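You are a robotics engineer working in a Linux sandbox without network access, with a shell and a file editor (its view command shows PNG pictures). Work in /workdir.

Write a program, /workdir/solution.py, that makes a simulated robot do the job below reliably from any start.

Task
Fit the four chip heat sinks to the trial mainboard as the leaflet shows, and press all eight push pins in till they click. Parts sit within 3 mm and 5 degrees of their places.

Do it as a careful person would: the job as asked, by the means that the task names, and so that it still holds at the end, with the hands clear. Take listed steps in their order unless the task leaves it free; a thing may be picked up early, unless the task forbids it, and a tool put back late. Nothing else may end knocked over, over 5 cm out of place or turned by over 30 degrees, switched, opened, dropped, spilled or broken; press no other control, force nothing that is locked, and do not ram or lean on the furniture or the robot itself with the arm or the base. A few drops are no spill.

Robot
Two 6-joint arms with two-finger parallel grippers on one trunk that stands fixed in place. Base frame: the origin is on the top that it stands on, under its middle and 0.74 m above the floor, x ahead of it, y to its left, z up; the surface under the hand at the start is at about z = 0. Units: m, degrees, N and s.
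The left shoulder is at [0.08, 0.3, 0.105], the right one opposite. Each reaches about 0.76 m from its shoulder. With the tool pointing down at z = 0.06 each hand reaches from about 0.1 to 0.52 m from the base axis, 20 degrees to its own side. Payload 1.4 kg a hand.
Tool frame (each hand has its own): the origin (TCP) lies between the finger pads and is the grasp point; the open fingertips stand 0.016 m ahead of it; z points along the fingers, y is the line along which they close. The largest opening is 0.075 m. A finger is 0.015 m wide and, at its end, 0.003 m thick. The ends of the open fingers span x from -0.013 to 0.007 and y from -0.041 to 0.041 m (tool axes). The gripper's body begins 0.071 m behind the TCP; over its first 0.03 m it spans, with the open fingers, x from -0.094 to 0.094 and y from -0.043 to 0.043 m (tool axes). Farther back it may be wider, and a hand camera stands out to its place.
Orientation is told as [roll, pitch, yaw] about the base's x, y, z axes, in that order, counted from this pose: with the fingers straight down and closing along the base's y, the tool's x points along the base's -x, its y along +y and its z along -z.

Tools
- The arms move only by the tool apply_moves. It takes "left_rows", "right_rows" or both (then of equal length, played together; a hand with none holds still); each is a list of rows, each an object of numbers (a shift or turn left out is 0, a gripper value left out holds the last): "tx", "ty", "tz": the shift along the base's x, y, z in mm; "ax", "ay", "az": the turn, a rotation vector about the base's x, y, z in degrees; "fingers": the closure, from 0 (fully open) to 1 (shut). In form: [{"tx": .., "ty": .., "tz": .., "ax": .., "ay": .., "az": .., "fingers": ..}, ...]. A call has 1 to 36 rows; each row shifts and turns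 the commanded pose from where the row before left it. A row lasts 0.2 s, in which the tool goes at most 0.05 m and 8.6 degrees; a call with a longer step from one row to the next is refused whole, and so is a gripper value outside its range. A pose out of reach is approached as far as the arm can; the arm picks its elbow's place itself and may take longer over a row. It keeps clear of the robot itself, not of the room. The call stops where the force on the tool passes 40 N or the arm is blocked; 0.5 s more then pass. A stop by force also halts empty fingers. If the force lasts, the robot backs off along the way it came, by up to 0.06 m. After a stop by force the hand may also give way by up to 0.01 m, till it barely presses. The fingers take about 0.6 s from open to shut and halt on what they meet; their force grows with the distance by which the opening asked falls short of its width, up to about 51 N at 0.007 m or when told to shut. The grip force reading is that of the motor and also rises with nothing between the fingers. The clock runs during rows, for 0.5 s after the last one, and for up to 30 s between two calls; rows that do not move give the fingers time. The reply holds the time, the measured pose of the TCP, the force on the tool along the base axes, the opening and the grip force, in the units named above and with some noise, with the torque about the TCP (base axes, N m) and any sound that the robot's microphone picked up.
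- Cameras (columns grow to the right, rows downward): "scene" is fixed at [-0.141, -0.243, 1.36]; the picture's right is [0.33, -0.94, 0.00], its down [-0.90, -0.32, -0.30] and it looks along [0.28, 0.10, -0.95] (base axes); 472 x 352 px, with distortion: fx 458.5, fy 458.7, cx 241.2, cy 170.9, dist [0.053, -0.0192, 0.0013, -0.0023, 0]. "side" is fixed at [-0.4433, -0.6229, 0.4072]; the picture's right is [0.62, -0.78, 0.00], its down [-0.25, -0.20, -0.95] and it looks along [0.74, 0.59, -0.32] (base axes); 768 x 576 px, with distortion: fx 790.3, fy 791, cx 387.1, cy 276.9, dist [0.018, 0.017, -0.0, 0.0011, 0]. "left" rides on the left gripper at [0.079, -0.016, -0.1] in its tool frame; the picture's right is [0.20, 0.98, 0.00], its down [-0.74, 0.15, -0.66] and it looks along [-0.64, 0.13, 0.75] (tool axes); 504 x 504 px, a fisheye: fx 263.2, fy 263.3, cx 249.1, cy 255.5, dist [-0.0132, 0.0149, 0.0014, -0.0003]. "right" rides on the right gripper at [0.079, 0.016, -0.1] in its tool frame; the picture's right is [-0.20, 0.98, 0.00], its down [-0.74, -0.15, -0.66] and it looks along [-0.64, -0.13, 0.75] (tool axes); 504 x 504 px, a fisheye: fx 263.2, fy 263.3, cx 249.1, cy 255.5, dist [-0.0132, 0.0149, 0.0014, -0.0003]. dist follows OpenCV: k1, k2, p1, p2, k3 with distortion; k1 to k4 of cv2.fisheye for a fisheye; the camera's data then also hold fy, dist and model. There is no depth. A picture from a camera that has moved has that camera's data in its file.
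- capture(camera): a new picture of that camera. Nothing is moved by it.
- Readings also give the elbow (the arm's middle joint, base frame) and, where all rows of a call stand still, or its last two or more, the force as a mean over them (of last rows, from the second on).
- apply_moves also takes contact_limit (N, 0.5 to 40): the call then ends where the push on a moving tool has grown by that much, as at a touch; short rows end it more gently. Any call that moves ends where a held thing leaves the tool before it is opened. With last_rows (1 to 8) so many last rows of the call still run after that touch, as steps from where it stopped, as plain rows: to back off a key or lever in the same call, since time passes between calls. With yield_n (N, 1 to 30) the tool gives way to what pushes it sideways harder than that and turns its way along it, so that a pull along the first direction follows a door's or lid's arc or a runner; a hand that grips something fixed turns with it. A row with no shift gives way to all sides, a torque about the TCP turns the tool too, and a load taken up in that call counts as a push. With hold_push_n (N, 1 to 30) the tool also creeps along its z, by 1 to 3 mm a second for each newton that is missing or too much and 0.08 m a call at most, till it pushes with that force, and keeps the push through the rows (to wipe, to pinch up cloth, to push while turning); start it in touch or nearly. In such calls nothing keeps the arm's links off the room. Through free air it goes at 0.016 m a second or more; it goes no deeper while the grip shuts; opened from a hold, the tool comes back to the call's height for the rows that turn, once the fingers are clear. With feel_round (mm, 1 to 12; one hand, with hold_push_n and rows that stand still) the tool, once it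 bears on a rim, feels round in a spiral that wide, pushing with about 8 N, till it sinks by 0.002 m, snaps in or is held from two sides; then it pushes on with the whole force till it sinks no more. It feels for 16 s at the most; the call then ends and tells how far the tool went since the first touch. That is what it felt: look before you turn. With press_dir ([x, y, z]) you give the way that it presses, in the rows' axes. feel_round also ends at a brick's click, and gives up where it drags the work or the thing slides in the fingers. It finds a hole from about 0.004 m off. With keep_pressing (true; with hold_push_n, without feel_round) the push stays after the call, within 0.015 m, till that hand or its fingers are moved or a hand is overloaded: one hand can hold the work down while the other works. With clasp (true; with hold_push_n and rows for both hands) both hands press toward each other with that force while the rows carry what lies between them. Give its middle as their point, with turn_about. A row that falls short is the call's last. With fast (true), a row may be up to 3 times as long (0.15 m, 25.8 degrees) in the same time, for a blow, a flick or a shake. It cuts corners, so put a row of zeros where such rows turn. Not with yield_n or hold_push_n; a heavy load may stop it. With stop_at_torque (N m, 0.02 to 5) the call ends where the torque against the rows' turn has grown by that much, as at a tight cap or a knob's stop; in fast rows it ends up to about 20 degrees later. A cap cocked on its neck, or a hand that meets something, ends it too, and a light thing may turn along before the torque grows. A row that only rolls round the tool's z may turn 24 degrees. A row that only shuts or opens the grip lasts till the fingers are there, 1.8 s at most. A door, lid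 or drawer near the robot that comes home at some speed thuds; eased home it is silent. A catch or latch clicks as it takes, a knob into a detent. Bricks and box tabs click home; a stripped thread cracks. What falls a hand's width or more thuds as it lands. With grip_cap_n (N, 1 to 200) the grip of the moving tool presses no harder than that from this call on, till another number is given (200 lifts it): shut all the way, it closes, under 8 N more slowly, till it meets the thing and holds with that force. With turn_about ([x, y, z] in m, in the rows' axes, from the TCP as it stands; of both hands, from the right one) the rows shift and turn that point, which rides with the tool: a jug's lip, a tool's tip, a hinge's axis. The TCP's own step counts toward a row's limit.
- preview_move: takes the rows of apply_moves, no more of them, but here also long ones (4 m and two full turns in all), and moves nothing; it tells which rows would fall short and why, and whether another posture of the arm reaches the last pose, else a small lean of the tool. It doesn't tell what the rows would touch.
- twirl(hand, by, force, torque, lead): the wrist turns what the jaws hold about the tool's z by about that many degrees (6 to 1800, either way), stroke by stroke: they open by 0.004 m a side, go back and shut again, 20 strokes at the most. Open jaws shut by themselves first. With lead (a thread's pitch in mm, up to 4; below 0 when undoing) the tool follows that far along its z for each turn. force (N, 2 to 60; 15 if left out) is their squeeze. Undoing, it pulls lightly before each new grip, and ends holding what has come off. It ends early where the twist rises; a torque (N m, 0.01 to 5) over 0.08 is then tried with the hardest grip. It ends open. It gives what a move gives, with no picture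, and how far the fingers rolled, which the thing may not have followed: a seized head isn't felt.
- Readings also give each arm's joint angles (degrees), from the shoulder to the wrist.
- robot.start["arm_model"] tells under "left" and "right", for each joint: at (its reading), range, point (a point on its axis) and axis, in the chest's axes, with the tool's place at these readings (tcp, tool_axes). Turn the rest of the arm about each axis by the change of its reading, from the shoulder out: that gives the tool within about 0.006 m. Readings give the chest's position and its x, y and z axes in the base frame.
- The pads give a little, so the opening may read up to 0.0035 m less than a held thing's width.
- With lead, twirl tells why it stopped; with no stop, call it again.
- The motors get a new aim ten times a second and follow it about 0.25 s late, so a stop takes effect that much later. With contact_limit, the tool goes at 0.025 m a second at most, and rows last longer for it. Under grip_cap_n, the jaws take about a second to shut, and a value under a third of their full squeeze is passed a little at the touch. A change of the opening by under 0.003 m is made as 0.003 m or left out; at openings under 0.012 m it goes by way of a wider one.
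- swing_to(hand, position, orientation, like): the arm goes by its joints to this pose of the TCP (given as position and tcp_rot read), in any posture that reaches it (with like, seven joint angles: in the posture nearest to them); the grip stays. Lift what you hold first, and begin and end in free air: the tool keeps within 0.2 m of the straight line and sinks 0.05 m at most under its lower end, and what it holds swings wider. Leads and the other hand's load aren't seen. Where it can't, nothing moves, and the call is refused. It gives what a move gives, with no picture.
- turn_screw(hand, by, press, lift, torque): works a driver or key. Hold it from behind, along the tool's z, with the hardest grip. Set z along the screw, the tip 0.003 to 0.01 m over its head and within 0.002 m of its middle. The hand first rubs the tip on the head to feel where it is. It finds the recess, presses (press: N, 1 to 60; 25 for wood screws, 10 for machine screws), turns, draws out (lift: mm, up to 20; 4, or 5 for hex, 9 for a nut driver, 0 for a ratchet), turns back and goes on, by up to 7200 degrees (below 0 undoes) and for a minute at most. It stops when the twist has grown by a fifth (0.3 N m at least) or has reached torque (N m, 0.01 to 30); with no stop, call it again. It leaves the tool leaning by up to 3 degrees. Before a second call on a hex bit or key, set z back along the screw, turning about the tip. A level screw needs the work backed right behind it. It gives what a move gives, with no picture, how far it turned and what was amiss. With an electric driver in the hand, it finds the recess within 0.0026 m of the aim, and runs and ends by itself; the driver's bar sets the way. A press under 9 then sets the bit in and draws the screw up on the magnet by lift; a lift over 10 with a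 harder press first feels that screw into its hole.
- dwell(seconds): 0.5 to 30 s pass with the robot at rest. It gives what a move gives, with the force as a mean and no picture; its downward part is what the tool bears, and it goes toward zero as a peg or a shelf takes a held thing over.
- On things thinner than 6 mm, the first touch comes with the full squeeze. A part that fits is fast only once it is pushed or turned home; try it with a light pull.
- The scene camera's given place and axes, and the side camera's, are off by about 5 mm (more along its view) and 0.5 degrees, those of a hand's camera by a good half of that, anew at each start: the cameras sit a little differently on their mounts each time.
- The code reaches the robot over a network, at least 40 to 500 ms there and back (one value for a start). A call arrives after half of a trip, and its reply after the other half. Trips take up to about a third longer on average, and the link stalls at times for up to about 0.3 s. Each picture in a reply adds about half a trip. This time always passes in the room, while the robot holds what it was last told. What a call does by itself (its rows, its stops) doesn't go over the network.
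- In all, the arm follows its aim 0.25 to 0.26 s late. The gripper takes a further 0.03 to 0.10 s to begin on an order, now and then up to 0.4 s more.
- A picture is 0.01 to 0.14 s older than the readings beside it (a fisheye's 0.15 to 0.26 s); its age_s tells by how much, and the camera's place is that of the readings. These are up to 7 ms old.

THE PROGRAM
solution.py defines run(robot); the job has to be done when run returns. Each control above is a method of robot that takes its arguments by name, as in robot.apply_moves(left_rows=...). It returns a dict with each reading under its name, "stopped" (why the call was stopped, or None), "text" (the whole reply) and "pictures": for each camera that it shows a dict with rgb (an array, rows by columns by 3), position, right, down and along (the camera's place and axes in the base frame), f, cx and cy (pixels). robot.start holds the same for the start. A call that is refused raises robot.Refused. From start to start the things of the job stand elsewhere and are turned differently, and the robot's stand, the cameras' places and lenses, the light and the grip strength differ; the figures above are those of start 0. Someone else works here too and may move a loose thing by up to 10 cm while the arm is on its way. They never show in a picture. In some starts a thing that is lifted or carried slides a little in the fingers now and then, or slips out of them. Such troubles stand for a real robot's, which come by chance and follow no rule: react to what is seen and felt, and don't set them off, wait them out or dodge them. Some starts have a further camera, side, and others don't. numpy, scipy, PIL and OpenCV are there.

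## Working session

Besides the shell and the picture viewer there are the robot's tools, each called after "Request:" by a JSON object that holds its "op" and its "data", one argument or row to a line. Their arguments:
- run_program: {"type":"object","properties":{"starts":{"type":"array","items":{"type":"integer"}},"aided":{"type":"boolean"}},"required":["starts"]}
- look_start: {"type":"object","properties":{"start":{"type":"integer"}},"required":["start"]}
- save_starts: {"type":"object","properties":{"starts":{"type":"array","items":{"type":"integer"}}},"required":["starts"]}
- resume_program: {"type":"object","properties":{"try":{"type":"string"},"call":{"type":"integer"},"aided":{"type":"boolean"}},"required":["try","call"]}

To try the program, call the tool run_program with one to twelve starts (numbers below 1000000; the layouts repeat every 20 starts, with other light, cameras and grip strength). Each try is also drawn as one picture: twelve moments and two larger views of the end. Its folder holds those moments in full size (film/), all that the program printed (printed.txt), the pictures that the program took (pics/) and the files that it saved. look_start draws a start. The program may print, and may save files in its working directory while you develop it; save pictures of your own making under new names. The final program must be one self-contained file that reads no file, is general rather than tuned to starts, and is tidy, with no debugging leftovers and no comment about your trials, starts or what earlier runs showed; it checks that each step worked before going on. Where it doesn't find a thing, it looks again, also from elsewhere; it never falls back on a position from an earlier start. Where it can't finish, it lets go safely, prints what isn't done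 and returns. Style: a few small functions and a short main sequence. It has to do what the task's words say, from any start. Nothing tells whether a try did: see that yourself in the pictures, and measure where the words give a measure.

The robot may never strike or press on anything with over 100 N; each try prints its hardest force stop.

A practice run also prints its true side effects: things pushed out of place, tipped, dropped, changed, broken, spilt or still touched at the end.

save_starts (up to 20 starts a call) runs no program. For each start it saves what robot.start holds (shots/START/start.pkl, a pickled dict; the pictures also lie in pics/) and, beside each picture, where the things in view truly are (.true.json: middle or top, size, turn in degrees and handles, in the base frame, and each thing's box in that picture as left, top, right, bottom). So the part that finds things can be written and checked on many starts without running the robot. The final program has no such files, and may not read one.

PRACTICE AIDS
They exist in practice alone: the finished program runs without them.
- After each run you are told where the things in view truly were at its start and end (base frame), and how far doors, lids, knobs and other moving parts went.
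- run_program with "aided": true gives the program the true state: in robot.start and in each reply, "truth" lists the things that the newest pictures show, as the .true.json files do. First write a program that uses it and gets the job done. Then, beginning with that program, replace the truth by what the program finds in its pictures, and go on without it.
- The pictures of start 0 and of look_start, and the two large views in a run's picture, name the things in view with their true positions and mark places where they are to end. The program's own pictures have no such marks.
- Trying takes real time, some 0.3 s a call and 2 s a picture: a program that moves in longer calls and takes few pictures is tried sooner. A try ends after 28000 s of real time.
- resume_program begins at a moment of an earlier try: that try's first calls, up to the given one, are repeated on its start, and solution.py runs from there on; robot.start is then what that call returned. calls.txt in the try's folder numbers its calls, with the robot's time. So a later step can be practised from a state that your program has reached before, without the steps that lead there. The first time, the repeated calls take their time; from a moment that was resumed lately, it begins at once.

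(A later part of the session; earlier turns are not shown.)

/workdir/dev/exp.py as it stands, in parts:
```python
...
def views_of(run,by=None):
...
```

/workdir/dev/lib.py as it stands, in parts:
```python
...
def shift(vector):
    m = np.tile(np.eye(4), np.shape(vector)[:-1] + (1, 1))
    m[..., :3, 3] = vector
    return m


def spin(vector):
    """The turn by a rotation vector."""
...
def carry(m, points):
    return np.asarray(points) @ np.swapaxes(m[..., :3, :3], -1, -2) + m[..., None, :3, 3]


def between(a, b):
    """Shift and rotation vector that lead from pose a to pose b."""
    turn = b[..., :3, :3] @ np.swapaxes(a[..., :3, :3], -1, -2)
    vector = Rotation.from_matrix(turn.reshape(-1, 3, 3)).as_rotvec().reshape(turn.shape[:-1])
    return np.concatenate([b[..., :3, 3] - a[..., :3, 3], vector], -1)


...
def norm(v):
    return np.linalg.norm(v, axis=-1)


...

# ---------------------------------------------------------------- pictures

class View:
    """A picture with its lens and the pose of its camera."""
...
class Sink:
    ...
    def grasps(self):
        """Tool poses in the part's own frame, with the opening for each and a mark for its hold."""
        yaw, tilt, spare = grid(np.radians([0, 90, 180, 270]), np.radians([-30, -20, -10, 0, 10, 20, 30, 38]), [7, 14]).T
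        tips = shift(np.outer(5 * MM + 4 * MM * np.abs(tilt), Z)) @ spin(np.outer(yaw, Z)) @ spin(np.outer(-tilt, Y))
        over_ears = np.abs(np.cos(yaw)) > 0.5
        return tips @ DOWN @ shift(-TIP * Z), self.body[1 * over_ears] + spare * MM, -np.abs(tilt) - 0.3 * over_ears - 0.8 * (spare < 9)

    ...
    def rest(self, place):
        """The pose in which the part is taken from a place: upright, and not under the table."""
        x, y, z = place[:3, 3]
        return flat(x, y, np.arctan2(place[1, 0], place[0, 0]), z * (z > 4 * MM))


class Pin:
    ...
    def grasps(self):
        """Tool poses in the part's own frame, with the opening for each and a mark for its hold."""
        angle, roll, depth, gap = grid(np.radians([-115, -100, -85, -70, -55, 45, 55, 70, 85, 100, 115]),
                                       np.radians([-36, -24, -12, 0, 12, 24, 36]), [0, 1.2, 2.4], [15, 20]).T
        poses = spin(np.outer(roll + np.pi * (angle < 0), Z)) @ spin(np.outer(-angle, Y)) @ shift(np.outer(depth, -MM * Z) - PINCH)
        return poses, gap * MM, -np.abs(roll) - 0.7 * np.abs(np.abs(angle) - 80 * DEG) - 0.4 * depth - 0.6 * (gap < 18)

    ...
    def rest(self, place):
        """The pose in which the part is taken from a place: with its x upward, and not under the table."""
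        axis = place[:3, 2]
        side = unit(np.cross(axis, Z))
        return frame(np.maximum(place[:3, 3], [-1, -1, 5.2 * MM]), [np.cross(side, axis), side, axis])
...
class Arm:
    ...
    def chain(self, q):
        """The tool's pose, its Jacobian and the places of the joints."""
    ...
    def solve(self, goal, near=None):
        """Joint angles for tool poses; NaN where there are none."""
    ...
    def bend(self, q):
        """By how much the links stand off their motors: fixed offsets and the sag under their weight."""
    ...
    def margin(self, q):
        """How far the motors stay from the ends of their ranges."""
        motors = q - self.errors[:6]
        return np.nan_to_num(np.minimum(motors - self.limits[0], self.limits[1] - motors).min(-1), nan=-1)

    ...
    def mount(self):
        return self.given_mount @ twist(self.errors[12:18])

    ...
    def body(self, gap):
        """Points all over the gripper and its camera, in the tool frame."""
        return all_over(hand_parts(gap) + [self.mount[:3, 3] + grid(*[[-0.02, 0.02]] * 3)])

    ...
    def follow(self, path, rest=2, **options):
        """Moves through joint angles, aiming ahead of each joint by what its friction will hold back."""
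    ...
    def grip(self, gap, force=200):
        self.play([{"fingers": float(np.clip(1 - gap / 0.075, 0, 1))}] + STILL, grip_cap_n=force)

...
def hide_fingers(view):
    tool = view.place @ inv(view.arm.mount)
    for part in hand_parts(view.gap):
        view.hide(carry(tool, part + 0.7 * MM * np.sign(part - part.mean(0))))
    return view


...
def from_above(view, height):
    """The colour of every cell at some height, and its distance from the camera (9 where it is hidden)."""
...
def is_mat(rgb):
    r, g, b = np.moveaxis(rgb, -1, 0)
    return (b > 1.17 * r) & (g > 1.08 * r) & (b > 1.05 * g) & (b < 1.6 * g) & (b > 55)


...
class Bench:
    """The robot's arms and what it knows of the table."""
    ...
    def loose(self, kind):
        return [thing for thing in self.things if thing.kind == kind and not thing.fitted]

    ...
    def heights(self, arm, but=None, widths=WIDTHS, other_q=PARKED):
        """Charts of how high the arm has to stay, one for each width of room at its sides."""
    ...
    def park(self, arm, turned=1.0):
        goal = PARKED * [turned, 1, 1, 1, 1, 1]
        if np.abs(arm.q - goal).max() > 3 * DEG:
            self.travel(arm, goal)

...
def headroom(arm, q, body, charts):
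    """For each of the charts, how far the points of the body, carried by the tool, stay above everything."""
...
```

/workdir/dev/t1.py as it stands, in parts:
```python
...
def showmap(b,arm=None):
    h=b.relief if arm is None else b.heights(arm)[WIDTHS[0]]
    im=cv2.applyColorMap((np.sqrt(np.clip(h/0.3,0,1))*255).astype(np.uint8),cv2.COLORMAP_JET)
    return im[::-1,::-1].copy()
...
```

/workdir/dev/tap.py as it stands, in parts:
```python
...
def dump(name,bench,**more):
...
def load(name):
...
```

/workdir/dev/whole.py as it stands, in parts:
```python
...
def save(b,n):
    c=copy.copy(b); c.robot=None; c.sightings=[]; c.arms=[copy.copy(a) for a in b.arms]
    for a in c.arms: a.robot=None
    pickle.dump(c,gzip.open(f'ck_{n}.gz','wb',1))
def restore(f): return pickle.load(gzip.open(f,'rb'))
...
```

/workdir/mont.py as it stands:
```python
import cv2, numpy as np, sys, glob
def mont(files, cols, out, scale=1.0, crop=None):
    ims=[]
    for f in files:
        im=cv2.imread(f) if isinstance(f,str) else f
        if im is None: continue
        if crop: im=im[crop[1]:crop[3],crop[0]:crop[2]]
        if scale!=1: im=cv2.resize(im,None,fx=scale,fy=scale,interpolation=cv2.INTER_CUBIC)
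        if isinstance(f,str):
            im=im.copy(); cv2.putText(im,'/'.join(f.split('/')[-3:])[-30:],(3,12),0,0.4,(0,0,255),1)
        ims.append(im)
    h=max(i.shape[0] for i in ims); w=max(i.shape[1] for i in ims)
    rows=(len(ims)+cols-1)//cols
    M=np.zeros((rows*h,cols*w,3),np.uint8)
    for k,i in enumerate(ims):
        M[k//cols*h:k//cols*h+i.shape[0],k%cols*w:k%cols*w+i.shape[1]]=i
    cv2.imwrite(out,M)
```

```bash
cd /workdir && cat dev/t1.py | head -60; cat dev/mont.py; ls runs/042_start27 | head -30; grep -n "" runs/042_start26/tap.txt | sed -n 140,160p | cut -c1-260
```

```text
import sys; sys.path+=['/workdir/dev','/workdir']
from lib import *; from tap import *; from mont import mont; import json,glob
def pic(f):
    p=json.load(open(f[:-4]+'.json')); p['rgb']=cv2.imread(f)[...,::-1].copy(); return p
class R: pass
def showmap(b,arm=None):
    h=b.relief if arm is None else b.heights(arm)[WIDTHS[0]]
    im=cv2.applyColorMap((np.sqrt(np.clip(h/0.3,0,1))*255).astype(np.uint8),cv2.COLORMAP_JET)
    return im[::-1,::-1].copy()
def overlay(t,v,size=70,zoom=4,place=None):
    place=t.place if place is None else place
    c=v.project(carry(place,[0.011*Z]))[0].round()
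    im=cv2.resize(cv2.getRectSubPix(v.lens['rgb'],(size+1,size+1),tuple(map(float,c)))[...,::-1],None,fx=zoom,fy=zoom,interpolation=cv2.INTER_CUBIC)
    for p in v.project(carry(place,t.edges(v,place)[:,:3])): cv2.circle(im,tuple(((p-c+size/2+0.5)*zoom-0.5).round().astype(int).tolist()),1,(0,0,255),-1)
    return im
calls.txt
ck_154.gz
ck_172.gz
ck_198.gz
ck_217.gz
ck_243.gz
ck_302.gz
ck_364.gz
ck_428.gz
ck_491.gz
ck_556.gz
ck_620.gz
ck_676.gz
film
film.png
log.txt
pics
printed.txt
rec.pkl
solution.py
tap.txt
140:140 apply_moves {'left_rows': 19} None [0.1329, 0.5833, 0.1956] [0.2, -2.7, -2.2] 0.015 0.1 []
141:141 apply_moves {'right_rows': 2, 'grip_cap_n': 200} None [0.1312, -0.5768, 0.1952] [-0.3, 0.1, 0.2] 0.015 0.1 []
142:142 apply_moves {'right_rows': 19} None [0.2719, -0.209, 0.1383] [1.3, 0.5, 0.0] 0.015 0.1 []
143:143 capture {'camera': 'right'} None None None None None 
144:144 apply_moves {'right_rows': 15} None [0.2357, -0.2767, 0.1277] [2.3, 0.6, 1.1] 0.015 0.0 []
145:145 capture {'camera': 'right'} None None None None None 
146:146 apply_moves {'right_rows': 19} None [0.4127, -0.0285, 0.1489] [-2.8, -3.3, -2.8] 0.015 0.1 []
147:147 capture {'camera': 'right'} None None None None None 
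148:148 apply_moves {'right_rows': 11} None [0.5187, -0.0676, 0.123] [-3.4, -2.5, -1.9] 0.015 0.1 []
149:149 capture {'camera': 'right'} None None None None None 
150:150 apply_moves {'right_rows': 15} None [0.1355, 0.0275, 0.0955] [0.9, 3.9, 0.0] 0.015 0.1 []
151:151 capture {'camera': 'right'} None None None None None 
152:152 apply_moves {'right_rows': 36} None [0.2044, -0.0936, 0.2692] [-1.1, 1.5, -1.4] 0.015 0.1 []
153:153 apply_moves {'right_rows': 22} None [0.1165, -0.1094, 0.1402] [0.3, -0.3, 1.2] 0.015 0.1 []
154:154 capture {'camera': 'right'} None None None None None 
155:155 apply_moves {'right_rows': 28} None [0.132, -0.5781, 0.199] [0.2, 2.2, -2.3] 0.015 0.1 []
156:156 apply_moves {'left_rows': 2, 'grip_cap_n': 200} None [0.133, 0.5837, 0.1964] [-0.5, -0.3, -0.6] 0.0644 0.0 []
157:157 apply_moves {'left_rows': 19} None [0.1206, 0.4376, 0.0525] [0.5, 2.0, 1.0] 0.0644 0.1 []
158:158 capture {'camera': 'left'} None None None None None 
159:159 apply_moves {'left_rows': 5} None [0.1194, 0.4379, 0.03] [0.7, -0.9, 1.6] 0.0644 0.1 []
160:160 apply_moves {'left_rows': 5, 'contact_limit': 25} None [0.1194, 0.4378, 0.03] [0.7, -0.2, 1.9] 0.0644 0.0 ["left hand out of reach, approached as far as the arm can: row 1 (row 1: the arm would meet the robot's body; short by 0.003 m and 1.0 degrees)"]cat: dev/mont.py: No such file or directory
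```

View /workdir/runs/042_start27/film.png

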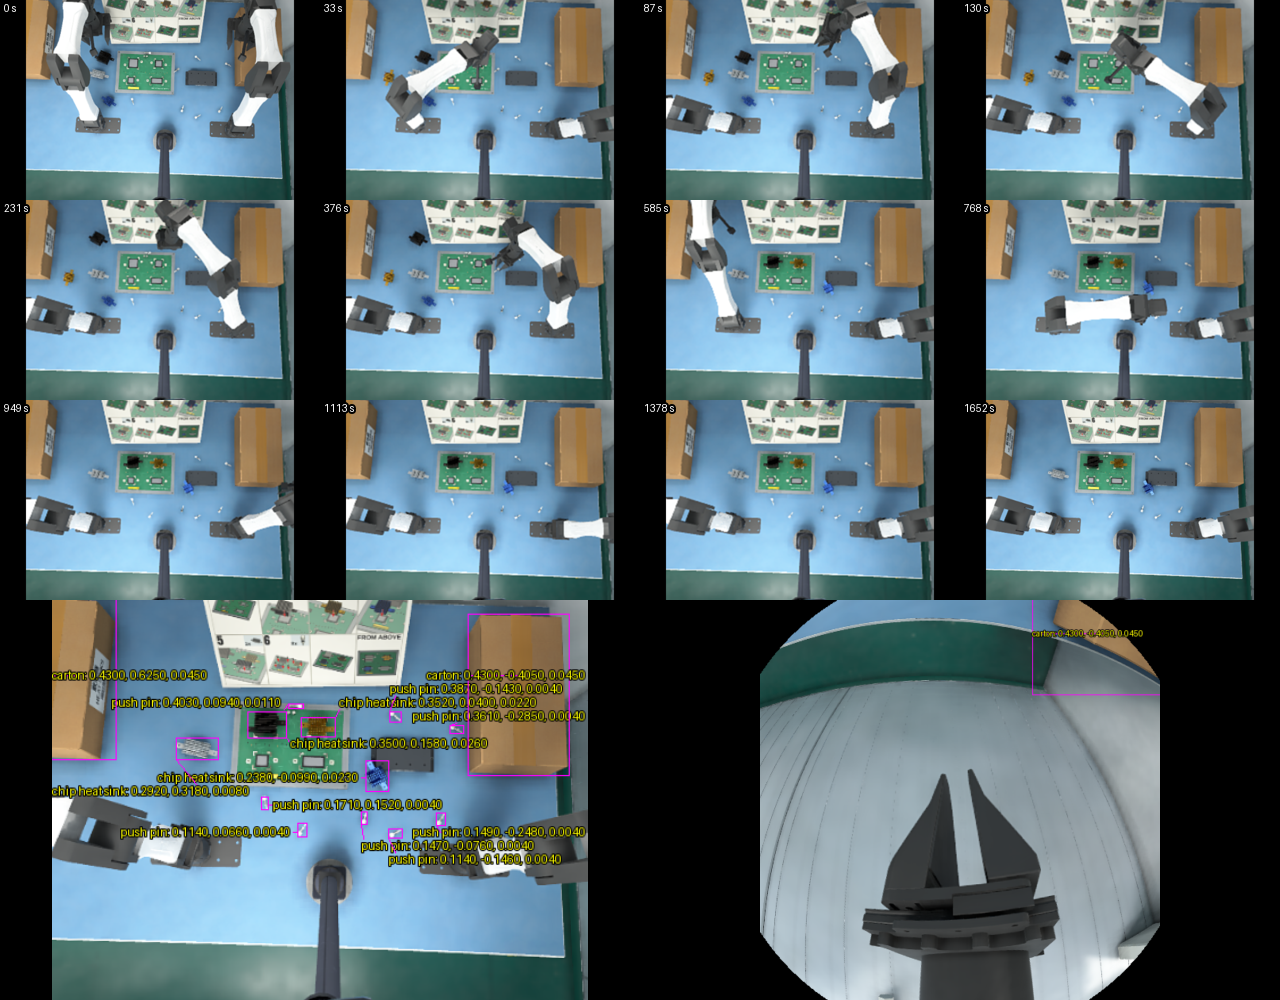

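```bash
cd /workdir && cat mont.py; cat > dev/t12.py <<'E'
from whole import *; from t1 import showmap
ims=[]
for r in sys.argv[1:]:
    f=sorted(glob.glob(f'/workdir/runs/{r}/ck_*.gz'),key=lambda s:int(s.split('_')[-1][:-3]))[0]
    b=restore(f); im=showmap(b)
    ims.append(cv2.resize(im[180:],None,fx=0.4,fy=0.4,interpolation=cv2.INTER_AREA))
if len(ims)%2: ims.append(0*ims[0])
cv2.imwrite('/workdir/o.png',np.vstack([np.hstack(ims[k:k+2]) for k in range(0,len(ims),2)]))
E
cd dev; python t12.py 042_start21 042_start23 042_start24 042_start25 042_start26 042_start27
```

```text
import cv2, numpy as np, sys, glob
def mont(files, cols, out, scale=1.0, crop=None):
    ims=[]
    for f in files:
        im=cv2.imread(f) if isinstance(f,str) else f
        if im is None: continue
        if crop: im=im[crop[1]:crop[3],crop[0]:crop[2]]
        if scale!=1: im=cv2.resize(im,None,fx=scale,fy=scale,interpolation=cv2.INTER_CUBIC)
        if isinstance(f,str):
            im=im.copy(); cv2.putText(im,'/'.join(f.split('/')[-3:])[-30:],(3,12),0,0.4,(0,0,255),1)
        ims.append(im)
    h=max(i.shape[0] for i in ims); w=max(i.shape[1] for i in ims)
    rows=(len(ims)+cols-1)//cols
    M=np.zeros((rows*h,cols*w,3),np.uint8)
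    for k,i in enumerate(ims):
        M[k//cols*h:k//cols*h+i.shape[0],k%cols*w:k%cols*w+i.shape[1]]=i
    cv2.imwrite(out,M)
```

View /workdir/o.png

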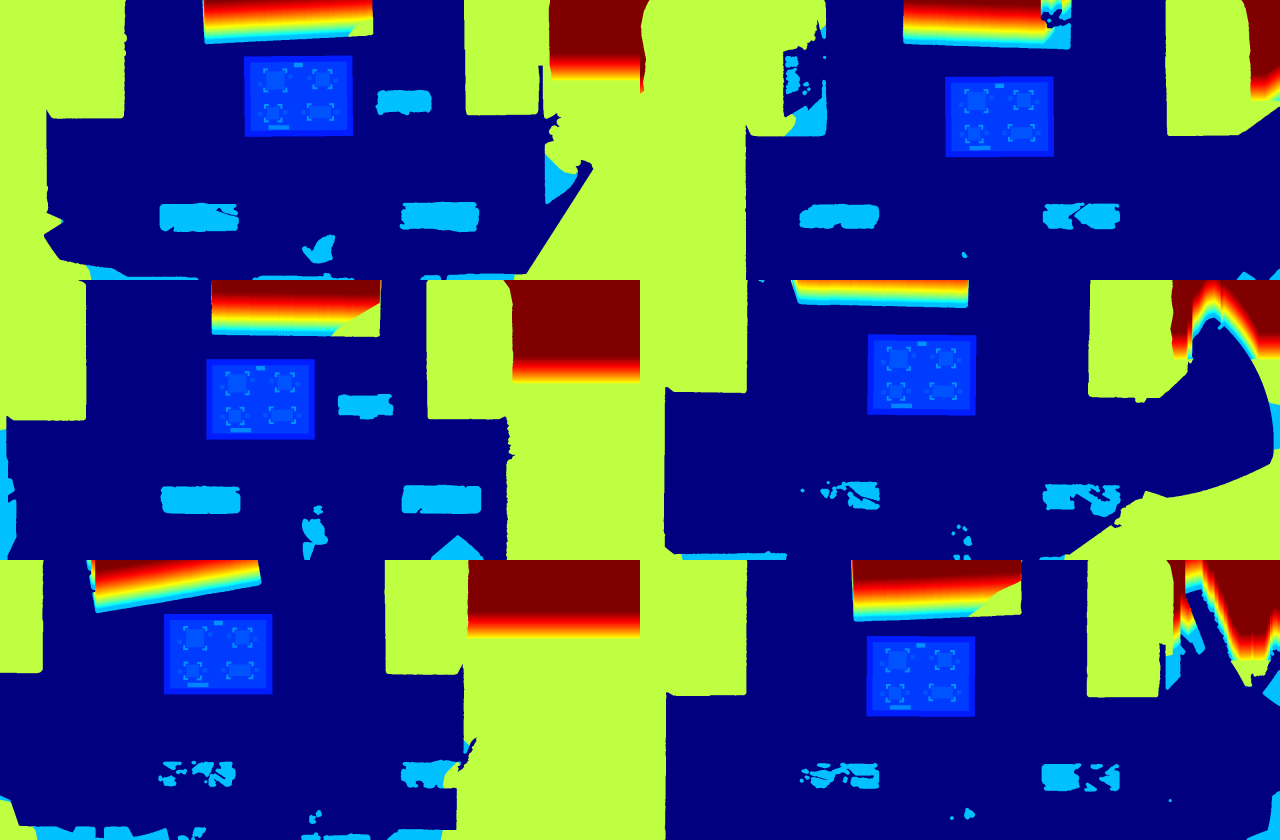

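```bash
cd /workdir && cat >> dev/whole.py <<'E'
def cks(r): return sorted(glob.glob(f'/workdir/runs/{r}/ck_*.gz'),key=lambda s:int(s.split('_')[-1][:-3]))
def first_views(r):
    """The bench after the first look round, its overviews, and its hand views (calibration + first survey)."""
    from t1 import pic
    b=restore(cks(r)[0]); vs=[]; arms={a.hand:a for a in b.arms}
    for v in views_of('/workdir/runs/'+r):
        by=v.r['by']; a=arms[v.r['hand']]
        if 'board_views' in by:
            e=a.errors; a.errors=0*e; q=v.r['q']-a.bend(v.r['q']); a.errors=e
            v.place=a.chain(q+a.bend(q))[0]@a.mount
        elif by[0]!='survey' or v.r['things']: break
        v.arm.mount=a.mount; vs.append(hide_fingers(v))
    return b,[View(pic(f)) for f in sorted(glob.glob(f'/workdir/runs/{r}/pics/*_scene.png'))[1:3]],vs
E
cat > dev/t13.py <<'E'
from whole import *
for r,p in (('042_start27',(0.28,-0.15)),('042_start23',(0.27,-0.36)),('042_start25',(0.33,-0.15))):
    b,ov,vs=first_views(r); print(r,len(ov),len(vs))
    for v in ov+vs[::3]:
        rgb,d=from_above(v,0); ok=is_mat(rgb)&(d<2*v.place[2,3]); l=np.log(rgb); f=np.stack([l[...,2]-l[...,0],l[...,2]-l[...,1],l[...,2]],-1)
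        rgb2,d2=from_above(v,0.02); c=np.log(at(rgb2,np.array(p)))
        print(getattr(v,'name','scene')[-9:-4],ok.sum()//1000,np.percentile(f[ok],[10,50,90],axis=0).T.ravel(), np.array([c[2]-c[0],c[2]-c[1],c[2]]) if at(d2,np.array(p))<1 else '')
E
cd dev; python t13.py
```

```text
042_start27 2 38
s 511 [0.44 0.57 0.63 0.14 0.2  0.22 4.88 5.23 5.49] 
s 532 [0.44 0.57 0.64 0.14 0.2  0.22 4.88 5.22 5.49] 
_left 196 [0.44 0.58 0.65 0.17 0.22 0.26 4.85 5.15 5.42] 
_left 33 [0.28 0.61 0.63 0.12 0.23 0.24 4.81 5.13 5.22] 
_left 122 [0.34 0.59 0.63 0.1  0.22 0.24 4.88 5.18 5.51] 
_left 25 [0.33 0.5  0.61 0.09 0.2  0.23 5.04 5.49 5.54] 
right 22 [0.34 0.42 0.61 0.06 0.12 0.22 5.22 5.54 5.55] 
right 101 [0.3  0.57 0.62 0.08 0.22 0.23 5.19 5.31 5.54] 
right 34 [0.29 0.62 0.64 0.12 0.23 0.24 4.75 5.13 5.2 ] 
_left 31 [0.6  0.63 0.65 0.24 0.25 0.26 4.79 5.02 5.11] 
_left 119 [0.4  0.55 0.61 0.15 0.21 0.23 4.96 5.34 5.48] 
_left 162 [0.44 0.58 0.65 0.17 0.22 0.25 4.84 5.16 5.48] 
_left 134 [0.48 0.55 0.62 0.19 0.21 0.24 4.94 5.37 5.46] 
right 144 [0.33 0.55 0.62 0.09 0.21 0.24 4.98 5.42 5.54] 
right 48 [0.37 0.47 0.59 0.14 0.19 0.22 5.18 5.39 5.54] 
042_start23 2 40
s 584 [0.33 0.65 0.7  0.14 0.24 0.27 4.69 5.16 5.32] 
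s 597 [0.33 0.64 0.69 0.14 0.24 0.26 4.75 5.16 5.33] 
_left 119 [0.38 0.66 0.7  0.14 0.24 0.26 4.83 5.09 5.16] 
_left 35 [0.46 0.68 0.7  0.17 0.25 0.27 4.7  4.88 4.98] 
_left 17 [0.2  0.67 0.7  0.07 0.25 0.27 4.75 5.03 5.14] 
_left 77 [0.37 0.6  0.68 0.15 0.22 0.25 4.56 5.11 5.2 ] [0.21 0.08 4.23]
right 92 [0.61 0.67 0.7  0.23 0.25 0.27 4.9  5.08 5.17] 
right 52 [0.22 0.69 0.73 0.09 0.26 0.28 4.6  4.92 5.05] 
right 65 [0.44 0.62 0.67 0.18 0.23 0.25 4.93 5.13 5.23] 
_left 80 [0.54 0.68 0.73 0.22 0.26 0.28 4.39 4.8  4.95] 
_left 131 [0.58 0.65 0.69 0.21 0.24 0.26 4.57 4.95 5.09] 
_left 97 [0.6  0.66 0.69 0.22 0.24 0.26 4.75 4.99 5.08] [0.07 0.02 4.26]
right 96 [0.3  0.66 0.69 0.11 0.24 0.26 5.1  5.26 5.32] 
right 93 [0.47 0.67 0.72 0.2  0.26 0.28 4.54 4.9  5.23] [0.22 0.1  4.34]
right 109 [0.24 0.65 0.7  0.11 0.24 0.27 4.28 5.07 5.24] [0.2  0.08 4.25]
right 60 [0.65 0.69 0.71 0.25 0.26 0.28 4.83 5.03 5.14] 
042_start25 2 40
s 554 [0.41 0.59 0.65 0.18 0.23 0.26 4.88 5.25 5.49] 
s 601 [0.34 0.57 0.64 0.11 0.23 0.25 4.97 5.33 5.54] 
_left 142 [0.41 0.54 0.61 0.15 0.22 0.24 5.1  5.37 5.51] 
_left 85 [0.52 0.58 0.62 0.21 0.23 0.24 5.12 5.29 5.39] 
_left 124 [0.36 0.57 0.62 0.11 0.23 0.25 5.05 5.28 5.54] [0.15 0.08 4.58]
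_left 144 [0.3  0.53 0.6  0.09 0.21 0.23 5.04 5.41 5.54] [0.15 0.08 4.69]
right 45 [0.32 0.69 0.73 0.12 0.25 0.27 4.94 5.07 5.16] 
right 213 [0.49 0.64 0.72 0.18 0.24 0.27 4.83 5.13 5.34] 
right 192 [0.27 0.59 0.66 0.1  0.22 0.24 4.5  5.37 5.5 ] 
_left 116 [0.48 0.53 0.59 0.2  0.21 0.23 5.01 5.28 5.31] 
_left 58 [0.4  0.5  0.59 0.18 0.21 0.23 5.12 5.42 5.52] 
_left 52 [0.47 0.57 0.61 0.19 0.22 0.23 5.11 5.37 5.52] [0.14 0.08 4.68]
_left 39 [0.35 0.58 0.62 0.13 0.22 0.24 5.01 5.25 5.51] 
right 55 [0.65 0.67 0.7  0.23 0.24 0.25 4.98 5.26 5.35] 
right 147 [0.35 0.53 0.68 0.08 0.18 0.25 5.02 5.52 5.54] 
right 81 [0.22 0.61 0.71 0.07 0.23 0.26 4.71 5.34 5.54] 
```

```bash
cd /workdir && cat > dev/t14.py <<'E'
from whole import *
for r,kind in (('042_start24','silver'),('042_start25','gold')):
    b=restore(cks(r)[-1]); t=b.loose(kind)[0]; print(r,t.place[:3,3]/MM,np.arctan2(t.place[1,0],t.place[0,0])/DEG)
    g,gap,mk=t.grasps(); sel=np.arange(1,len(g),2)
    for a in b.arms:
        poses=t.rest(t.place)@g[sel]; q=a.solve(poses); m=a.margin(q)
        room=headroom(a,q,a.body(gap[1]),b.heights(a,t))
        print(a.hand,a.pivots[:2]/MM,a.limits/DEG if r[-1]=='4' else '')
        for k in range(len(sel)):
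            if m[k]>-0.2: print('  ',sel[k],q[k]/DEG,round(m[k]/DEG),room[:,k]/MM)
E
cd dev; python t14.py; python - <<'E'
import json,glob,numpy as np
for s in range(20):
    d=json.load(open(glob.glob(f'/workdir/shots/{s}/pics/*scene.true.json')[0])); d=d['things'] if isinstance(d,dict) else d
    o=[]
    for t in d:
        if 'sink' in t['name'] or 'pin' in t['name']:
            c=np.array(t['centre']); 
            for y in (0.3,-0.3):
                r=np.hypot(c[0]-0.06,c[1]-y)
                if r<0.18: o.append(f"{t['name'][-4:]}({c[0]*1e3:.0f},{c[1]*1e3:.0f})r{r*1e3:.0f}")
    print(s,*o)
E
```

```text
042_start24 [135.1  234.07  -0.07] 169.17428819274286
left [[ 60.1 300.1  64.3]
 [ 80.1 299.9 105.2]] [[-148.  -88.    2.  -88.    2. -118.]
 [ 173.  118.  175.   88.  178.  118.]]
   1 [144.29 -35.21 163.51  72.95 111.24 -42.45] 11 [-217.97 -218.97 -220.97 -224.06]
   3 [124.95 -50.5  161.82  76.77 108.01 -64.55] 12 [-217.55 -218.55 -224.31 -228.71]
   5 [ 94.3  -57.45 159.35  76.73  99.6  -96.63] 15 [-202.3  -203.3  -205.3  -212.71]
   7 [  65.01  -52.48  156.47   75.99   89.61 -125.83] -8 [-298.41 -299.41 -310.41 -318.86]
   17 [ 76.71   2.98 139.06  65.61 101.45 -21.38] 26 [-51.66 -52.66 -57.71 -76.19]
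   19 [ 73.25  -8.64 143.2   63.22  98.74 -26.27] 29 [-45.92 -45.92 -84.47 -97.31]
   21 [ 68.13 -20.39 147.03  61.75  94.99 -32.37] 27 [ -47.52  -47.52  -99.14 -105.14]
   23 [ 60.4  -31.78 150.4   61.39  89.6  -40.43] 24 [ -49.7 -139.2 -141.2 -178.2]
   25 [ 48.6  -41.7  152.82  62.79  81.73 -51.77] 21 [-161.93 -173.76 -175.76 -201.85]
   27 [ 31.23 -47.47 154.42  66.01  70.97 -68.36] 20 [-189.42 -190.42 -192.42 -212.81]
   29 [  9.53 -45.6  155.19  71.47  59.77 -91.51] 19 [-190.79 -191.79 -201.59 -212.63]
   31 [  -7.16  -37.87  155.43   76.41   54.02 -112.44] 6 [-186.98 -195.08 -197.08 -209.13]
   33 [ 24.52   7.55 134.64  67.36  82.93  11.76] 24 [-54.29 -55.29 -57.29 -63.29]
   35 [ 26.3   -3.94 139.6   63.91  84.46  14.47] 28 [-44.4  -74.11 -76.11 -82.11]
   37 [ 28.94 -16.01 144.46  61.28  86.58  17.79] 30 [-86.3  -90.78 -92.78 -98.78]
   39 [ 33.   -28.64 149.07  59.75  89.65  22.17] 25 [-105.17 -106.17 -108.17 -114.17]
   41 [ 39.59 -41.65 152.93  60.09  94.43  28.45] 21 [-118.85 -119.85 -125.32 -131.32]
   43 [ 51.08 -53.83 156.07  62.33 102.39  38.61] 18 [-152.02 -153.02 -155.02 -167.86]
   45 [ 71.95 -61.55 158.23  67.72 115.59  57.62] 16 [-172.23 -173.23 -184.53 -200.06]
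   47 [ 96.84 -58.53 159.29  75.92 127.57  84.97] 15 [-183.56 -184.56 -195.16 -208.25]
   49 [-33.2  -20.05 157.19  65.11  68.97  41.87] 17 [-211.62 -212.62 -215.63 -216.04]
   51 [-22.22 -33.43 157.45  67.6   73.31  55.29] 17 [-207.87 -208.87 -212.78 -214.07]
   53 [ -5.68 -42.98 156.73  69.5   80.27  73.24] 18 [-206.35 -212.3  -214.3  -219.13]
   55 [ 15.72 -45.9  155.2   70.98  89.73  94.89] 19 [-203.61 -204.61 -212.61 -218.86]
   57 [ 36.66 -41.33 152.7   73.19  98.64 116.15] 2 [-188.97 -196.83 -198.83 -213.13]
right [[  60.1 -299.9   64.3]
 [  80.1 -299.7  105.2]] [[-148.  -88.    2.  -88.    2. -118.]
 [ 173.  118.  175.   88.  178.  118.]]
   59 [81.33 60.31 37.38 62.19 89.82  2.35] 26 [-493.26 -493.26 -493.26 -495.66]
   61 [81.48 45.25 67.58 37.06 90.31  2.48] 51 [-492.41 -492.41 -492.41 -495.91]
   63 [81.61 38.14 83.13 20.63 90.73  2.52] 67 [-491.73 -491.73 -491.73 -496.04]
042_start25 [147.12 294.96   0.47] 3.7321100995436898
left [[ 59.9 299.8  64. ]
 [ 79.9 299.6 104.9]] 
   1 [ -2.37  10.41 132.87  67.05  89.39   1.22] 18 [-51.24 -74.71 -76.71 -82.71]
   3 [ -2.19  -1.06 138.39  63.    89.55   1.48] 22 [-104.74 -105.74 -107.74 -113.74]
   5 [ -1.92 -13.29 143.91  59.71  89.77   1.8 ] 25 [-133.31 -134.31 -136.31 -142.31]
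   7 [ -1.52 -26.49 149.28  57.55  90.08   2.22] 25 [-140.74 -141.74 -143.74 -149.74]
   9 [ -0.85 -41.02 154.    57.38  90.58   2.82] 20 [-159.11 -160.11 -162.11 -168.11]
   11 [  0.39 -56.92 158.05  59.26  91.47   3.85] 16 [-176.02 -177.02 -179.02 -185.02]
   13 [  3.39 -74.23 161.15  63.62  93.6    6.15] 13 [-192.27 -193.27 -195.27 -201.27]
   15 [ 12.24 -88.44 162.68  69.2   99.76  12.72] 0 [-209.95 -210.95 -212.95 -218.95]
   17 [-55.95  -6.22 149.04  61.8   72.46  34.01] 23 [-160.36 -161.36 -176.35 -197.97]
   19 [-49.38 -18.61 151.5   61.85  76.47  42.65] 23 [-173.36 -174.36 -190.46 -204.61]
   21 [-39.63 -29.77 153.19  62.7   82.19  53.71] 21 [-172.04 -173.04 -188.86 -205.95]
   23 [-25.62 -38.01 154.04  64.24  90.21  68.11] 20 [-166.78 -167.78 -184.78 -202.28]
   25 [ -7.53 -41.02 153.74  66.95 100.09  86.15] 18 [-166.56 -167.56 -185.29 -204.98]
   27 [ 11.52 -37.31 152.64  70.49 109.27 106.19] 8 [-168.81 -169.81 -185.91 -208.95]
   29 [ 27.46 -28.18 150.9   74.26 115.23 124.92] -11 [-357.21 -358.21 -368.   -397.81]
   33 [167.12 -45.37 168.63  86.1   94.44  -8.01] -1 [-213.97 -214.97 -219.41 -221.86]
   49 [ 50.77  -3.81 147.16  62.06 106.68 -31.8 ] 23 [ -80.02  -81.02 -152.06 -194.46]
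   51 [ 44.9  -16.04 150.01  61.58 102.88 -39.66] 23 [-163.06 -164.06 -166.06 -201.15]
   53 [ 36.19 -27.4  152.17  62.    97.51 -49.66] 22 [-168.64 -169.64 -180.51 -204.8 ]
   55 [ 23.52 -36.46 153.53  63.27  89.93 -62.74] 21 [-170.04 -171.04 -188.04 -205.54]
   57 [  6.47 -41.03 153.75  65.84  80.19 -79.64] 19 [-167.02 -168.02 -184.79 -201.97]
   59 [-12.76 -38.99 153.14  69.43  70.4  -99.58] 16 [-173.06 -174.06 -190.15 -206.35]
   61 [ -29.9   -30.79  151.84   73.47   63.56 -119.5 ] 3 [-177.98 -178.98 -193.97 -208.59]
   63 [ -40.46  -21.57  150.39   76.37   60.68 -133.3 ] -11 [-362.07 -370.17 -379.26 -396.93]
right [[  59.9 -300.2   64. ]
 [  79.9 -300.   104.9]] 
   29 [ 80.2   69.44  21.95  59.3   82.45 -11.31] 21 [-495.91 -495.91 -495.91 -495.91]
   31 [ 79.59  52.88  56.96  32.99  80.59 -10.65] 55 [-496.04 -496.04 -496.04 -496.04]
0  pin(173,-417)r163
1  pin(201,-290)r141  pin(156,-169)r162
2 sink(206,365)r160
3  pin(145,-315)r86  pin(132,-198)r125  pin(165,-409)r151  pin(160,-242)r116
4 sink(121,430)r144 sink(145,236)r106
5 sink(143,298)r83 sink(171,190)r156
6 sink(123,435)r149 sink(185,226)r145
7 sink(170,261)r117  pin(149,-248)r103  pin(114,-146)r163
8 sink(165,216)r134  pin(174,-391)r146
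9 sink(212,334)r156  pin(183,-328)r126  pin(213,-276)r155
10
11 sink(101,129)r176  pin(175,-207)r148  pin(216,-308)r156
12 sink(171,-182)r162  pin(216,-373)r172
13  pin(119,-132)r178  pin(227,-263)r171
14 sink(230,262)r174
15 sink(185,324)r127  pin(171,-167)r173
16 sink(181,208)r152  pin(197,-232)r153  pin(228,239)r179
17 sink(194,194)r171  pin(51,-147)r153  pin(175,-174)r171
18
19  pin(157,-213)r130
```

```bash
cd /workdir && cat > solution.py <<'E'
import sys; sys.path.insert(0,'/workdir/dev')
from whole import *
def rows_for(poses,last):
    out=[]
    for p in poses:
        s=between(last,p)/np.repeat([MM,DEG],3); last=p
        out.append(dict(zip(("tx","ty","tz","ax","ay","az"),s.tolist())))
    return out
def run(robot):
    b=Bench(robot); a=b.arms[0]
    for goal in ([-2.37,10.41,132.87,67.05,89.39,1.22],[-1.52,-26.49,149.28,57.55,90.08,2.22]):
        qs=np.linspace(a.q,np.radians(goal),30)[1:]
        t=time.time(); r=robot.preview_move(left_rows=rows_for(a.chain(qs)[0],a.aim)); print({k:v for k,v in r.items() if k!='pictures'},time.time()-t)
E
python - <<'E'
import cv2
im=cv2.imread('start0/pics/000_side.png'); print(im.shape)
cv2.imwrite('o.png',im)
E
```

```text
(576, 768, 3)
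```

Request:
{"op": "run_program", "data": {
  "starts": [25],
  "aided": true
}}

```text
start 25: the program ran to its end; ended at 0 s after 2 calls; force stops 0; side effects: none; picture: runs/043_start25/film.png
truly, at the start (base frame, m): chip heat sink middle [0.463, 0.314, 0.013], turned -93.0 degrees; chip heat sink middle [0.143, 0.298, 0.009], turned -86.0 degrees; chip heat sink middle [0.171, 0.19, 0.012], turned 5.0 degrees; chip heat sink middle [0.336, 0.291, 0.008], turned 175.0 degrees; push pin middle [0.192, 0.072, 0.004], turned -168.0 degrees; push pin middle [0.257, -0.114, 0.004], turned -158.0 degrees; push pin middle [0.491, -0.099, 0.004], turned -17.0 degrees; push pin middle [0.431, -0.159, 0.004], turned -86.0 degrees; push pin middle [0.46, 0.185, 0.011], turned 92.0 degrees; push pin middle [0.269, -0.178, 0.004], turned -64.0 degrees; push pin middle [0.138, -0.109, 0.004], turned 6.0 degrees; push pin middle [0.482, 0.012, 0.004], turned 98.0 degrees; carton middle [0.48, -0.405, 0.045], turned 0.0 degrees; trial mainboard leaflet middle [0.625, 0.194, 0.133], turned -91.0 degrees; carton middle [0.48, 0.625, 0.045], turned 0.0 degrees
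truly, at the end (base frame, m): chip heat sink middle [0.463, 0.314, 0.013], turned -93.0 degrees; chip heat sink middle [0.143, 0.298, 0.009], turned -86.0 degrees; chip heat sink middle [0.171, 0.19, 0.012], turned 5.0 degrees; chip heat sink middle [0.336, 0.291, 0.008], turned 175.0 degrees; push pin middle [0.192, 0.072, 0.004], turned -168.0 degrees; push pin middle [0.257, -0.114, 0.004], turned -158.0 degrees; push pin middle [0.491, -0.099, 0.004], turned -17.0 degrees; push pin middle [0.431, -0.159, 0.004], turned -86.0 degrees; push pin middle [0.46, 0.185, 0.011], turned 92.0 degrees; push pin middle [0.269, -0.178, 0.004], turned -64.0 degrees; push pin middle [0.138, -0.109, 0.004], turned 6.0 degrees; push pin middle [0.482, 0.012, 0.004], turned 98.0 degrees; carton middle [0.48, -0.405, 0.045], turned 0.0 degrees; trial mainboard leaflet middle [0.625, 0.194, 0.133], turned -91.0 degrees; carton middle [0.48, 0.625, 0.045], turned 0.0 degrees
 it does with the tool turned by [20.0, 23.0, 0.0] degrees about the base axes)", 'left hand would fall short': "row 24, 25, 26, 27, 28, 29 (row 24: the arm would meet the robot's body; short by 0.009 m and 0.0 degrees; no clear posture reaches the last pose from here; it does with the tool turned by [20.0, 23.0, 0.0] degrees about the base axes)", 'truth': [{'name': 'chip heat sink', 'centre': [0.463, 0.314, 0.013], 'size': [0.088, 0.05, 0.026], 'yaw': -93.0, 'tilt': 0, 'foot_top_z': [0.0, 0.026]}, {'name': 'chip heat sink', 'centre': [0.143, 0.298, 0.009], 'size': [0.078, 0.04, 0.018], 'yaw': -86.0, 'tilt': 0, 'foot_top_z': [0.0, 0.018]}, {'name': 'chip heat sink', 'centre': [0.171, 0.19, 0.012], 'size': [0.074, 0.036, 0.024], 'yaw': 5.0, 'tilt': 0, 'foot_top_z': [0.0, 0.024]}, {'name': 'chip heat sink', 'centre':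 [0.336, 0.291, 0.008], 'size': [0.096, 0.034, 0.016], 'yaw': 175.0, 'tilt': 0, 'foot_top_z': [0.0, 0.016]}, {'name': 'push pin', 'centre': [0.192, 0.072, 0.004], 'size': [0.01, 0.01, 0.032], 'yaw': -168.0, 'tilt': 85, 'foot_top_z': [-0.002, 0.011]}, {'name': 'push pin', 'centre': [0.257, -0.114, 0.004], 'size': [0.01, 0.01, 0.032], 'yaw': -158.0, 'tilt': 85, 'foot_top_z': [-0.003, 0.012]}, {'name': 'push pin', 'centre': [0.491, -0.099, 0.004], 'size': [0.01, 0.01, 0.032], 'yaw': -17.0, 'tilt': 85, 'foot_top_z': [-0.002, 0.011]}, {'name': 'push pin', 'centre': [0.431, -0.159, 0.004], 'size': [0.01, 0.01, 0.032], 'yaw': -86.0, 'tilt': 85, 'foot_top_z': [-0.003, 0.012]}, {'name': 'push pin', 'centre': [0.46, 0.185, 0.011], 'size': [0.01, 0.01, 0.032], 'yaw': 92.0, 'tilt': 85, 'foot_top_z': [0.005, 0.018]}, {'name': 'push pin', 'centre': [0.269, -0.178, 0.004], 'size': [0.01, 0.01, 0.032], 'yaw': -64.0, 'tilt': 85, 'foot_top_z': [-0.002, 0.011]}, {'name': 'push pin', 'centre': [0.138, -0.109, 0.004], 'size': [0.01, 0.01, 0.032], 'yaw': 6.0, 'tilt': 85, 'foot_top_z': [-0.002, 0.011]}, {'name': 'push pin', 'centre': [0.482, 0.012, 0.004], 'size': [0.01, 0.01, 0.032], 'yaw': 98.0, 'tilt': 85, 'foot_top_z': [-0.002, 0.011]}, {'name': 'carton', 'centre': [0.48, -0.405, 0.045], 'size': [0.34, 0.18, 0.09], 'yaw': 0.0, 'tilt': 0, 'foot_top_z': [0.0, 0.09]}, {'name': 'trial mainboard leaflet', 'centre': [0.625, 0.194, 0.133], 'size': [0.42, 0.193, 0.265], 'yaw': -91.0, 'tilt': 0, 'foot_top_z': [0.0, 0.265]}, {'name': 'carton', 'centre': [0.48, 0.625, 0.045], 'size': [0.34, 0.18, 0.09], 'yaw': 0.0, 'tilt': 0, 'foot_top_z': [0.0, 0.09]}]} 0.10704803466796875
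```

View /workdir/o.png

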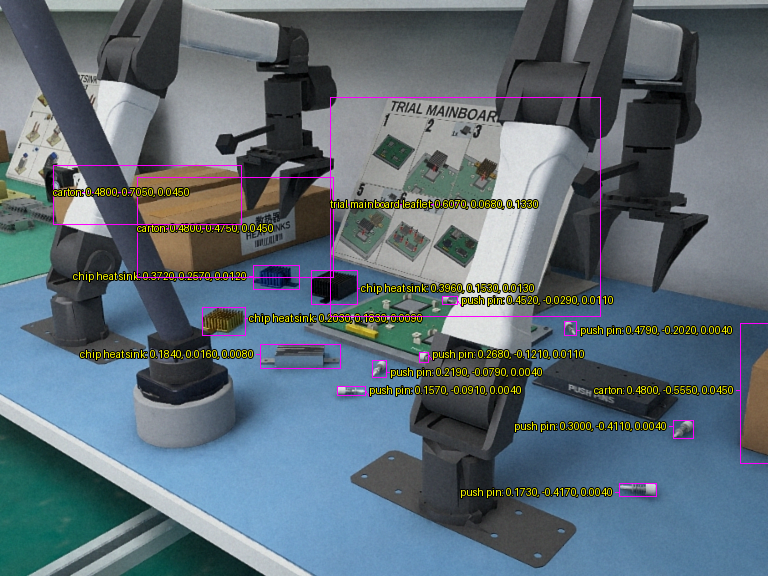

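```bash
cd /workdir && cat > solution.py <<'E'
import sys; sys.path.insert(0,'/workdir/dev')
from whole import *
import re
def rows_for(poses,last):
    out=[]
    for p in poses:
        s=between(last,p)/np.repeat([MM,DEG],3); last=p
        out.append(dict(zip(("tx","ty","tz","ax","ay","az"),s.tolist())))
    return out
def targets(a,centre,n,rmax,lean):
    R=np.random.default_rng(1); N=20000
    r=R.uniform(0.05,rmax,N); ph=R.uniform(-1.7,1.7,N); p=np.c_[centre[0]+r*np.cos(ph),centre[1]+r*np.sin(ph),R.uniform(0.0,0.03,N)]
    d=R.uniform(0,6.3,N); t=R.uniform(0,45,N)*DEG
    poses=shift(p)@spin(np.c_[t*np.cos(d),t*np.sin(d),0*t])@spin(np.outer(R.uniform(0,6.3,N),Z))@DOWN@shift(-TIP*Z)
    q=a.solve(poses); ok=a.margin(q)>2*DEG
    return poses[ok][:n],q[ok][:n]
def probe(robot,a,poses,qs,out,tag):
    for pose,q in zip(poses,qs):
        path=a.q+(q-a.q)*(1-np.linspace(1,0,37)[1:,None]**2)
        r=robot.preview_move(**{a.hand+'_rows':rows_for(a.chain(path)[0],a.aim)})
        s=r.get(a.hand+' hand would fall short','')
        out.append((tag,path,s,a.gap))
def run(robot):
    b=Bench(robot); L,R=b.arms; out=[]
    b.park(R)
    for gap in (0.054,0.02):
        L.grip(gap); probe(robot,L,*[x[(gap<0.03)::2] for x in targets(L,L.pivots[0],700,0.2,0)],out,'own')
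    b.park(L); R.follow(np.linspace(R.q,np.radians([55,10,85,60,90,0]),30)[1:]); R.grip(0.054)
    probe(robot,R,*targets(R,L.pivots[0],400,0.15,0),out,'other')
    for a in b.arms: a.robot=None
    pickle.dump((b.arms,out),open('probe.pkl','wb'))
E
```

```text
(no output)
```

Request:
{"op": "run_program", "data": {
  "starts": [25]
}}

```text
start 25: the program ran to its end; ended at 170 s after 1106 calls; force stops 0; side effects: none; picture: runs/044_start25/film.png
truly, at the start (base frame, m): chip heat sink middle [0.463, 0.314, 0.013], turned -93.0 degrees; chip heat sink middle [0.143, 0.298, 0.009], turned -86.0 degrees; chip heat sink middle [0.171, 0.19, 0.012], turned 5.0 degrees; chip heat sink middle [0.336, 0.291, 0.008], turned 175.0 degrees; push pin middle [0.192, 0.072, 0.004], turned -168.0 degrees; push pin middle [0.257, -0.114, 0.004], turned -158.0 degrees; push pin middle [0.491, -0.099, 0.004], turned -17.0 degrees; push pin middle [0.431, -0.159, 0.004], turned -86.0 degrees; push pin middle [0.46, 0.185, 0.011], turned 92.0 degrees; push pin middle [0.269, -0.178, 0.004], turned -64.0 degrees; push pin middle [0.138, -0.109, 0.004], turned 6.0 degrees; push pin middle [0.482, 0.012, 0.004], turned 98.0 degrees; carton middle [0.48, -0.405, 0.045], turned 0.0 degrees; trial mainboard leaflet middle [0.625, 0.194, 0.133], turned -91.0 degrees; carton middle [0.48, 0.625, 0.045], turned 0.0 degrees
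truly, at the end (base frame, m): chip heat sink middle [0.463, 0.314, 0.013], turned -93.0 degrees; chip heat sink middle [0.143, 0.298, 0.009], turned -86.0 degrees; chip heat sink middle [0.171, 0.19, 0.012], turned 5.0 degrees; chip heat sink middle [0.336, 0.291, 0.008], turned 175.0 degrees; push pin middle [0.192, 0.072, 0.004], turned -168.0 degrees; push pin middle [0.257, -0.114, 0.004], turned -158.0 degrees; push pin middle [0.491, -0.099, 0.004], turned -17.0 degrees; push pin middle [0.431, -0.159, 0.004], turned -86.0 degrees; push pin middle [0.46, 0.185, 0.011], turned 92.0 degrees; push pin middle [0.269, -0.178, 0.004], turned -64.0 degrees; push pin middle [0.138, -0.109, 0.004], turned 6.0 degrees; push pin middle [0.482, 0.012, 0.004], turned 98.0 degrees; carton middle [0.48, 0.625, 0.045], turned 0.0 degrees; trial mainboard leaflet middle [0.625, 0.194, 0.133], turned -91.0 degrees
```

```bash
cd /workdir && cat > dev/t15.py <<'E'
from whole import *; import re, collections
(L,R),out=pickle.load(open('/workdir/runs/044_start25/probe.pkl','rb'))
print(collections.Counter((t,re.sub(r'[-\d.]+','',s.partition('(')[2].split(';')[0])) for t,p,s,g in out))
def seg(p,a,b):
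    d=b-a; t=np.clip(((p-a)*d).sum(-1)/(d*d).sum(-1),0,1); return norm(p-a-t[...,None]*d)
rows=[]
for tag,path,s,gap in out:
    a=L if tag=='own' else R
    k=int(re.findall(r'\d+',s)[0])-1 if s else 36
    if s and 'body' not in s and 'other' not in s: continue
    for i,lab in ((k-1,0),(k,1)):
        if 0<=i<36:
            tool,_,piv=a.chain(path[i]); pv=piv if tag=='own' else L.chain(L.motors)[2]
            body=a.body(gap); cam=body[:,0]>0.03; hand=carry(tool,body)
            f=[]
            for pts in (hand[(~cam)&(body[:,2]>-0.058)],hand[(~cam)&(body[:,2]<=-0.058)&(body[:,2]>-0.101)],hand[(~cam)&(body[:,2]<=-0.101)],carry(tool,[a.mount[:3,3]])):
                f+=[seg(pts,pv[0]*[1,1,0],pv[0]).min(),seg(pts,pv[1],pv[2]).min()]
            rows.append((tag=='own',lab,*np.array(f)/MM,*(path[i]/DEG)))
rows=np.array(rows); np.save('/workdir/dev/probe.npy',rows)
for own in (1,0):
    r=rows[rows[:,0]==own]; free=r[r[:,1]==0]; hit=r[r[:,1]==1]
    print(len(free),len(hit),'free min',free[:,2:10].min(0),'p2',np.percentile(free[:,2:10],2,axis=0))
    lim=np.percentile(free[:,2:10],1,axis=0); ex=(hit[:,2:10]-lim); o=np.argsort(-ex.min(1))
    print(np.percentile(ex.min(1),[50,75,90,100]),np.bincount(ex.argmin(1),minlength=8)); print(hit[o[:6],2:].round())
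E
cd dev; python t15.py
```

```text
Counter({('own', ''): 359, ('own', "row : the arm would meet the robot's body"): 341, ('other', "row : the arm would meet the robot's body"): 186, ('other', ''): 130, ('other', 'row : the arm would meet the other arm'): 84})
700 341 free min [40.66 43.69 36.87 29.   84.22 43.29 67.84 47.42] p2 [ 60.05  45.79  65.42  39.9  113.83  70.79  91.4   52.27]
[  3.96  13.7   34.31 111.3 ] [ 10 143  16  24   1   1  11 135]
[[176. 157. 190. 157. 272. 193. 221. 197.  94.  17. 114.  74. 115.  63.]
 [201. 179. 211. 170. 298. 201. 234. 154.  89.  22. 107.  77. 100. -38.]
 [167. 148. 168. 147. 232. 176. 210. 155.  97.   9. 127.  61. 120. -45.]
 [163. 139. 155. 129. 226. 166. 237. 194. 103.  -5. 131.  67. 108. -74.]
 [148. 136. 162. 126. 253. 174. 221. 159.  96.  15. 121.  78. 100. -55.]
 [130. 119. 136. 120. 216. 160. 220. 180.  93.  12. 132.  68. 109. -68.]]
400 270 free min [ 34.96  40.11  48.94  40.16 131.83  72.63  57.36  49.26] p2 [ 51.16  46.07  59.28  45.63 144.49  81.21  72.72  55.92]
[11.15 30.67 46.28 61.2 ] [85 59 62  8 15 18  6 17]
[[110. 138. 137. 143. 234. 207. 191. 196.  84.  20. 105.  27.  95.  90.]
 [108. 114. 119. 116. 214. 174. 234. 249.  86.  26.  96.  34.  91.  52.]
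 [107. 138. 143. 148. 238. 218. 217. 233.  80.  21. 109.  14.  86.  59.]
 [107. 125. 120. 128. 212. 181. 234. 241.  88.  27.  95.  37.  85. -90.]
 [106. 115. 131. 118. 228. 187. 232. 248.  80.  25.  98.  25.  83.  37.]
 [105. 119. 122. 121. 217. 173. 180. 156.  73.  46.  61.  70.  68.  71.]]
```

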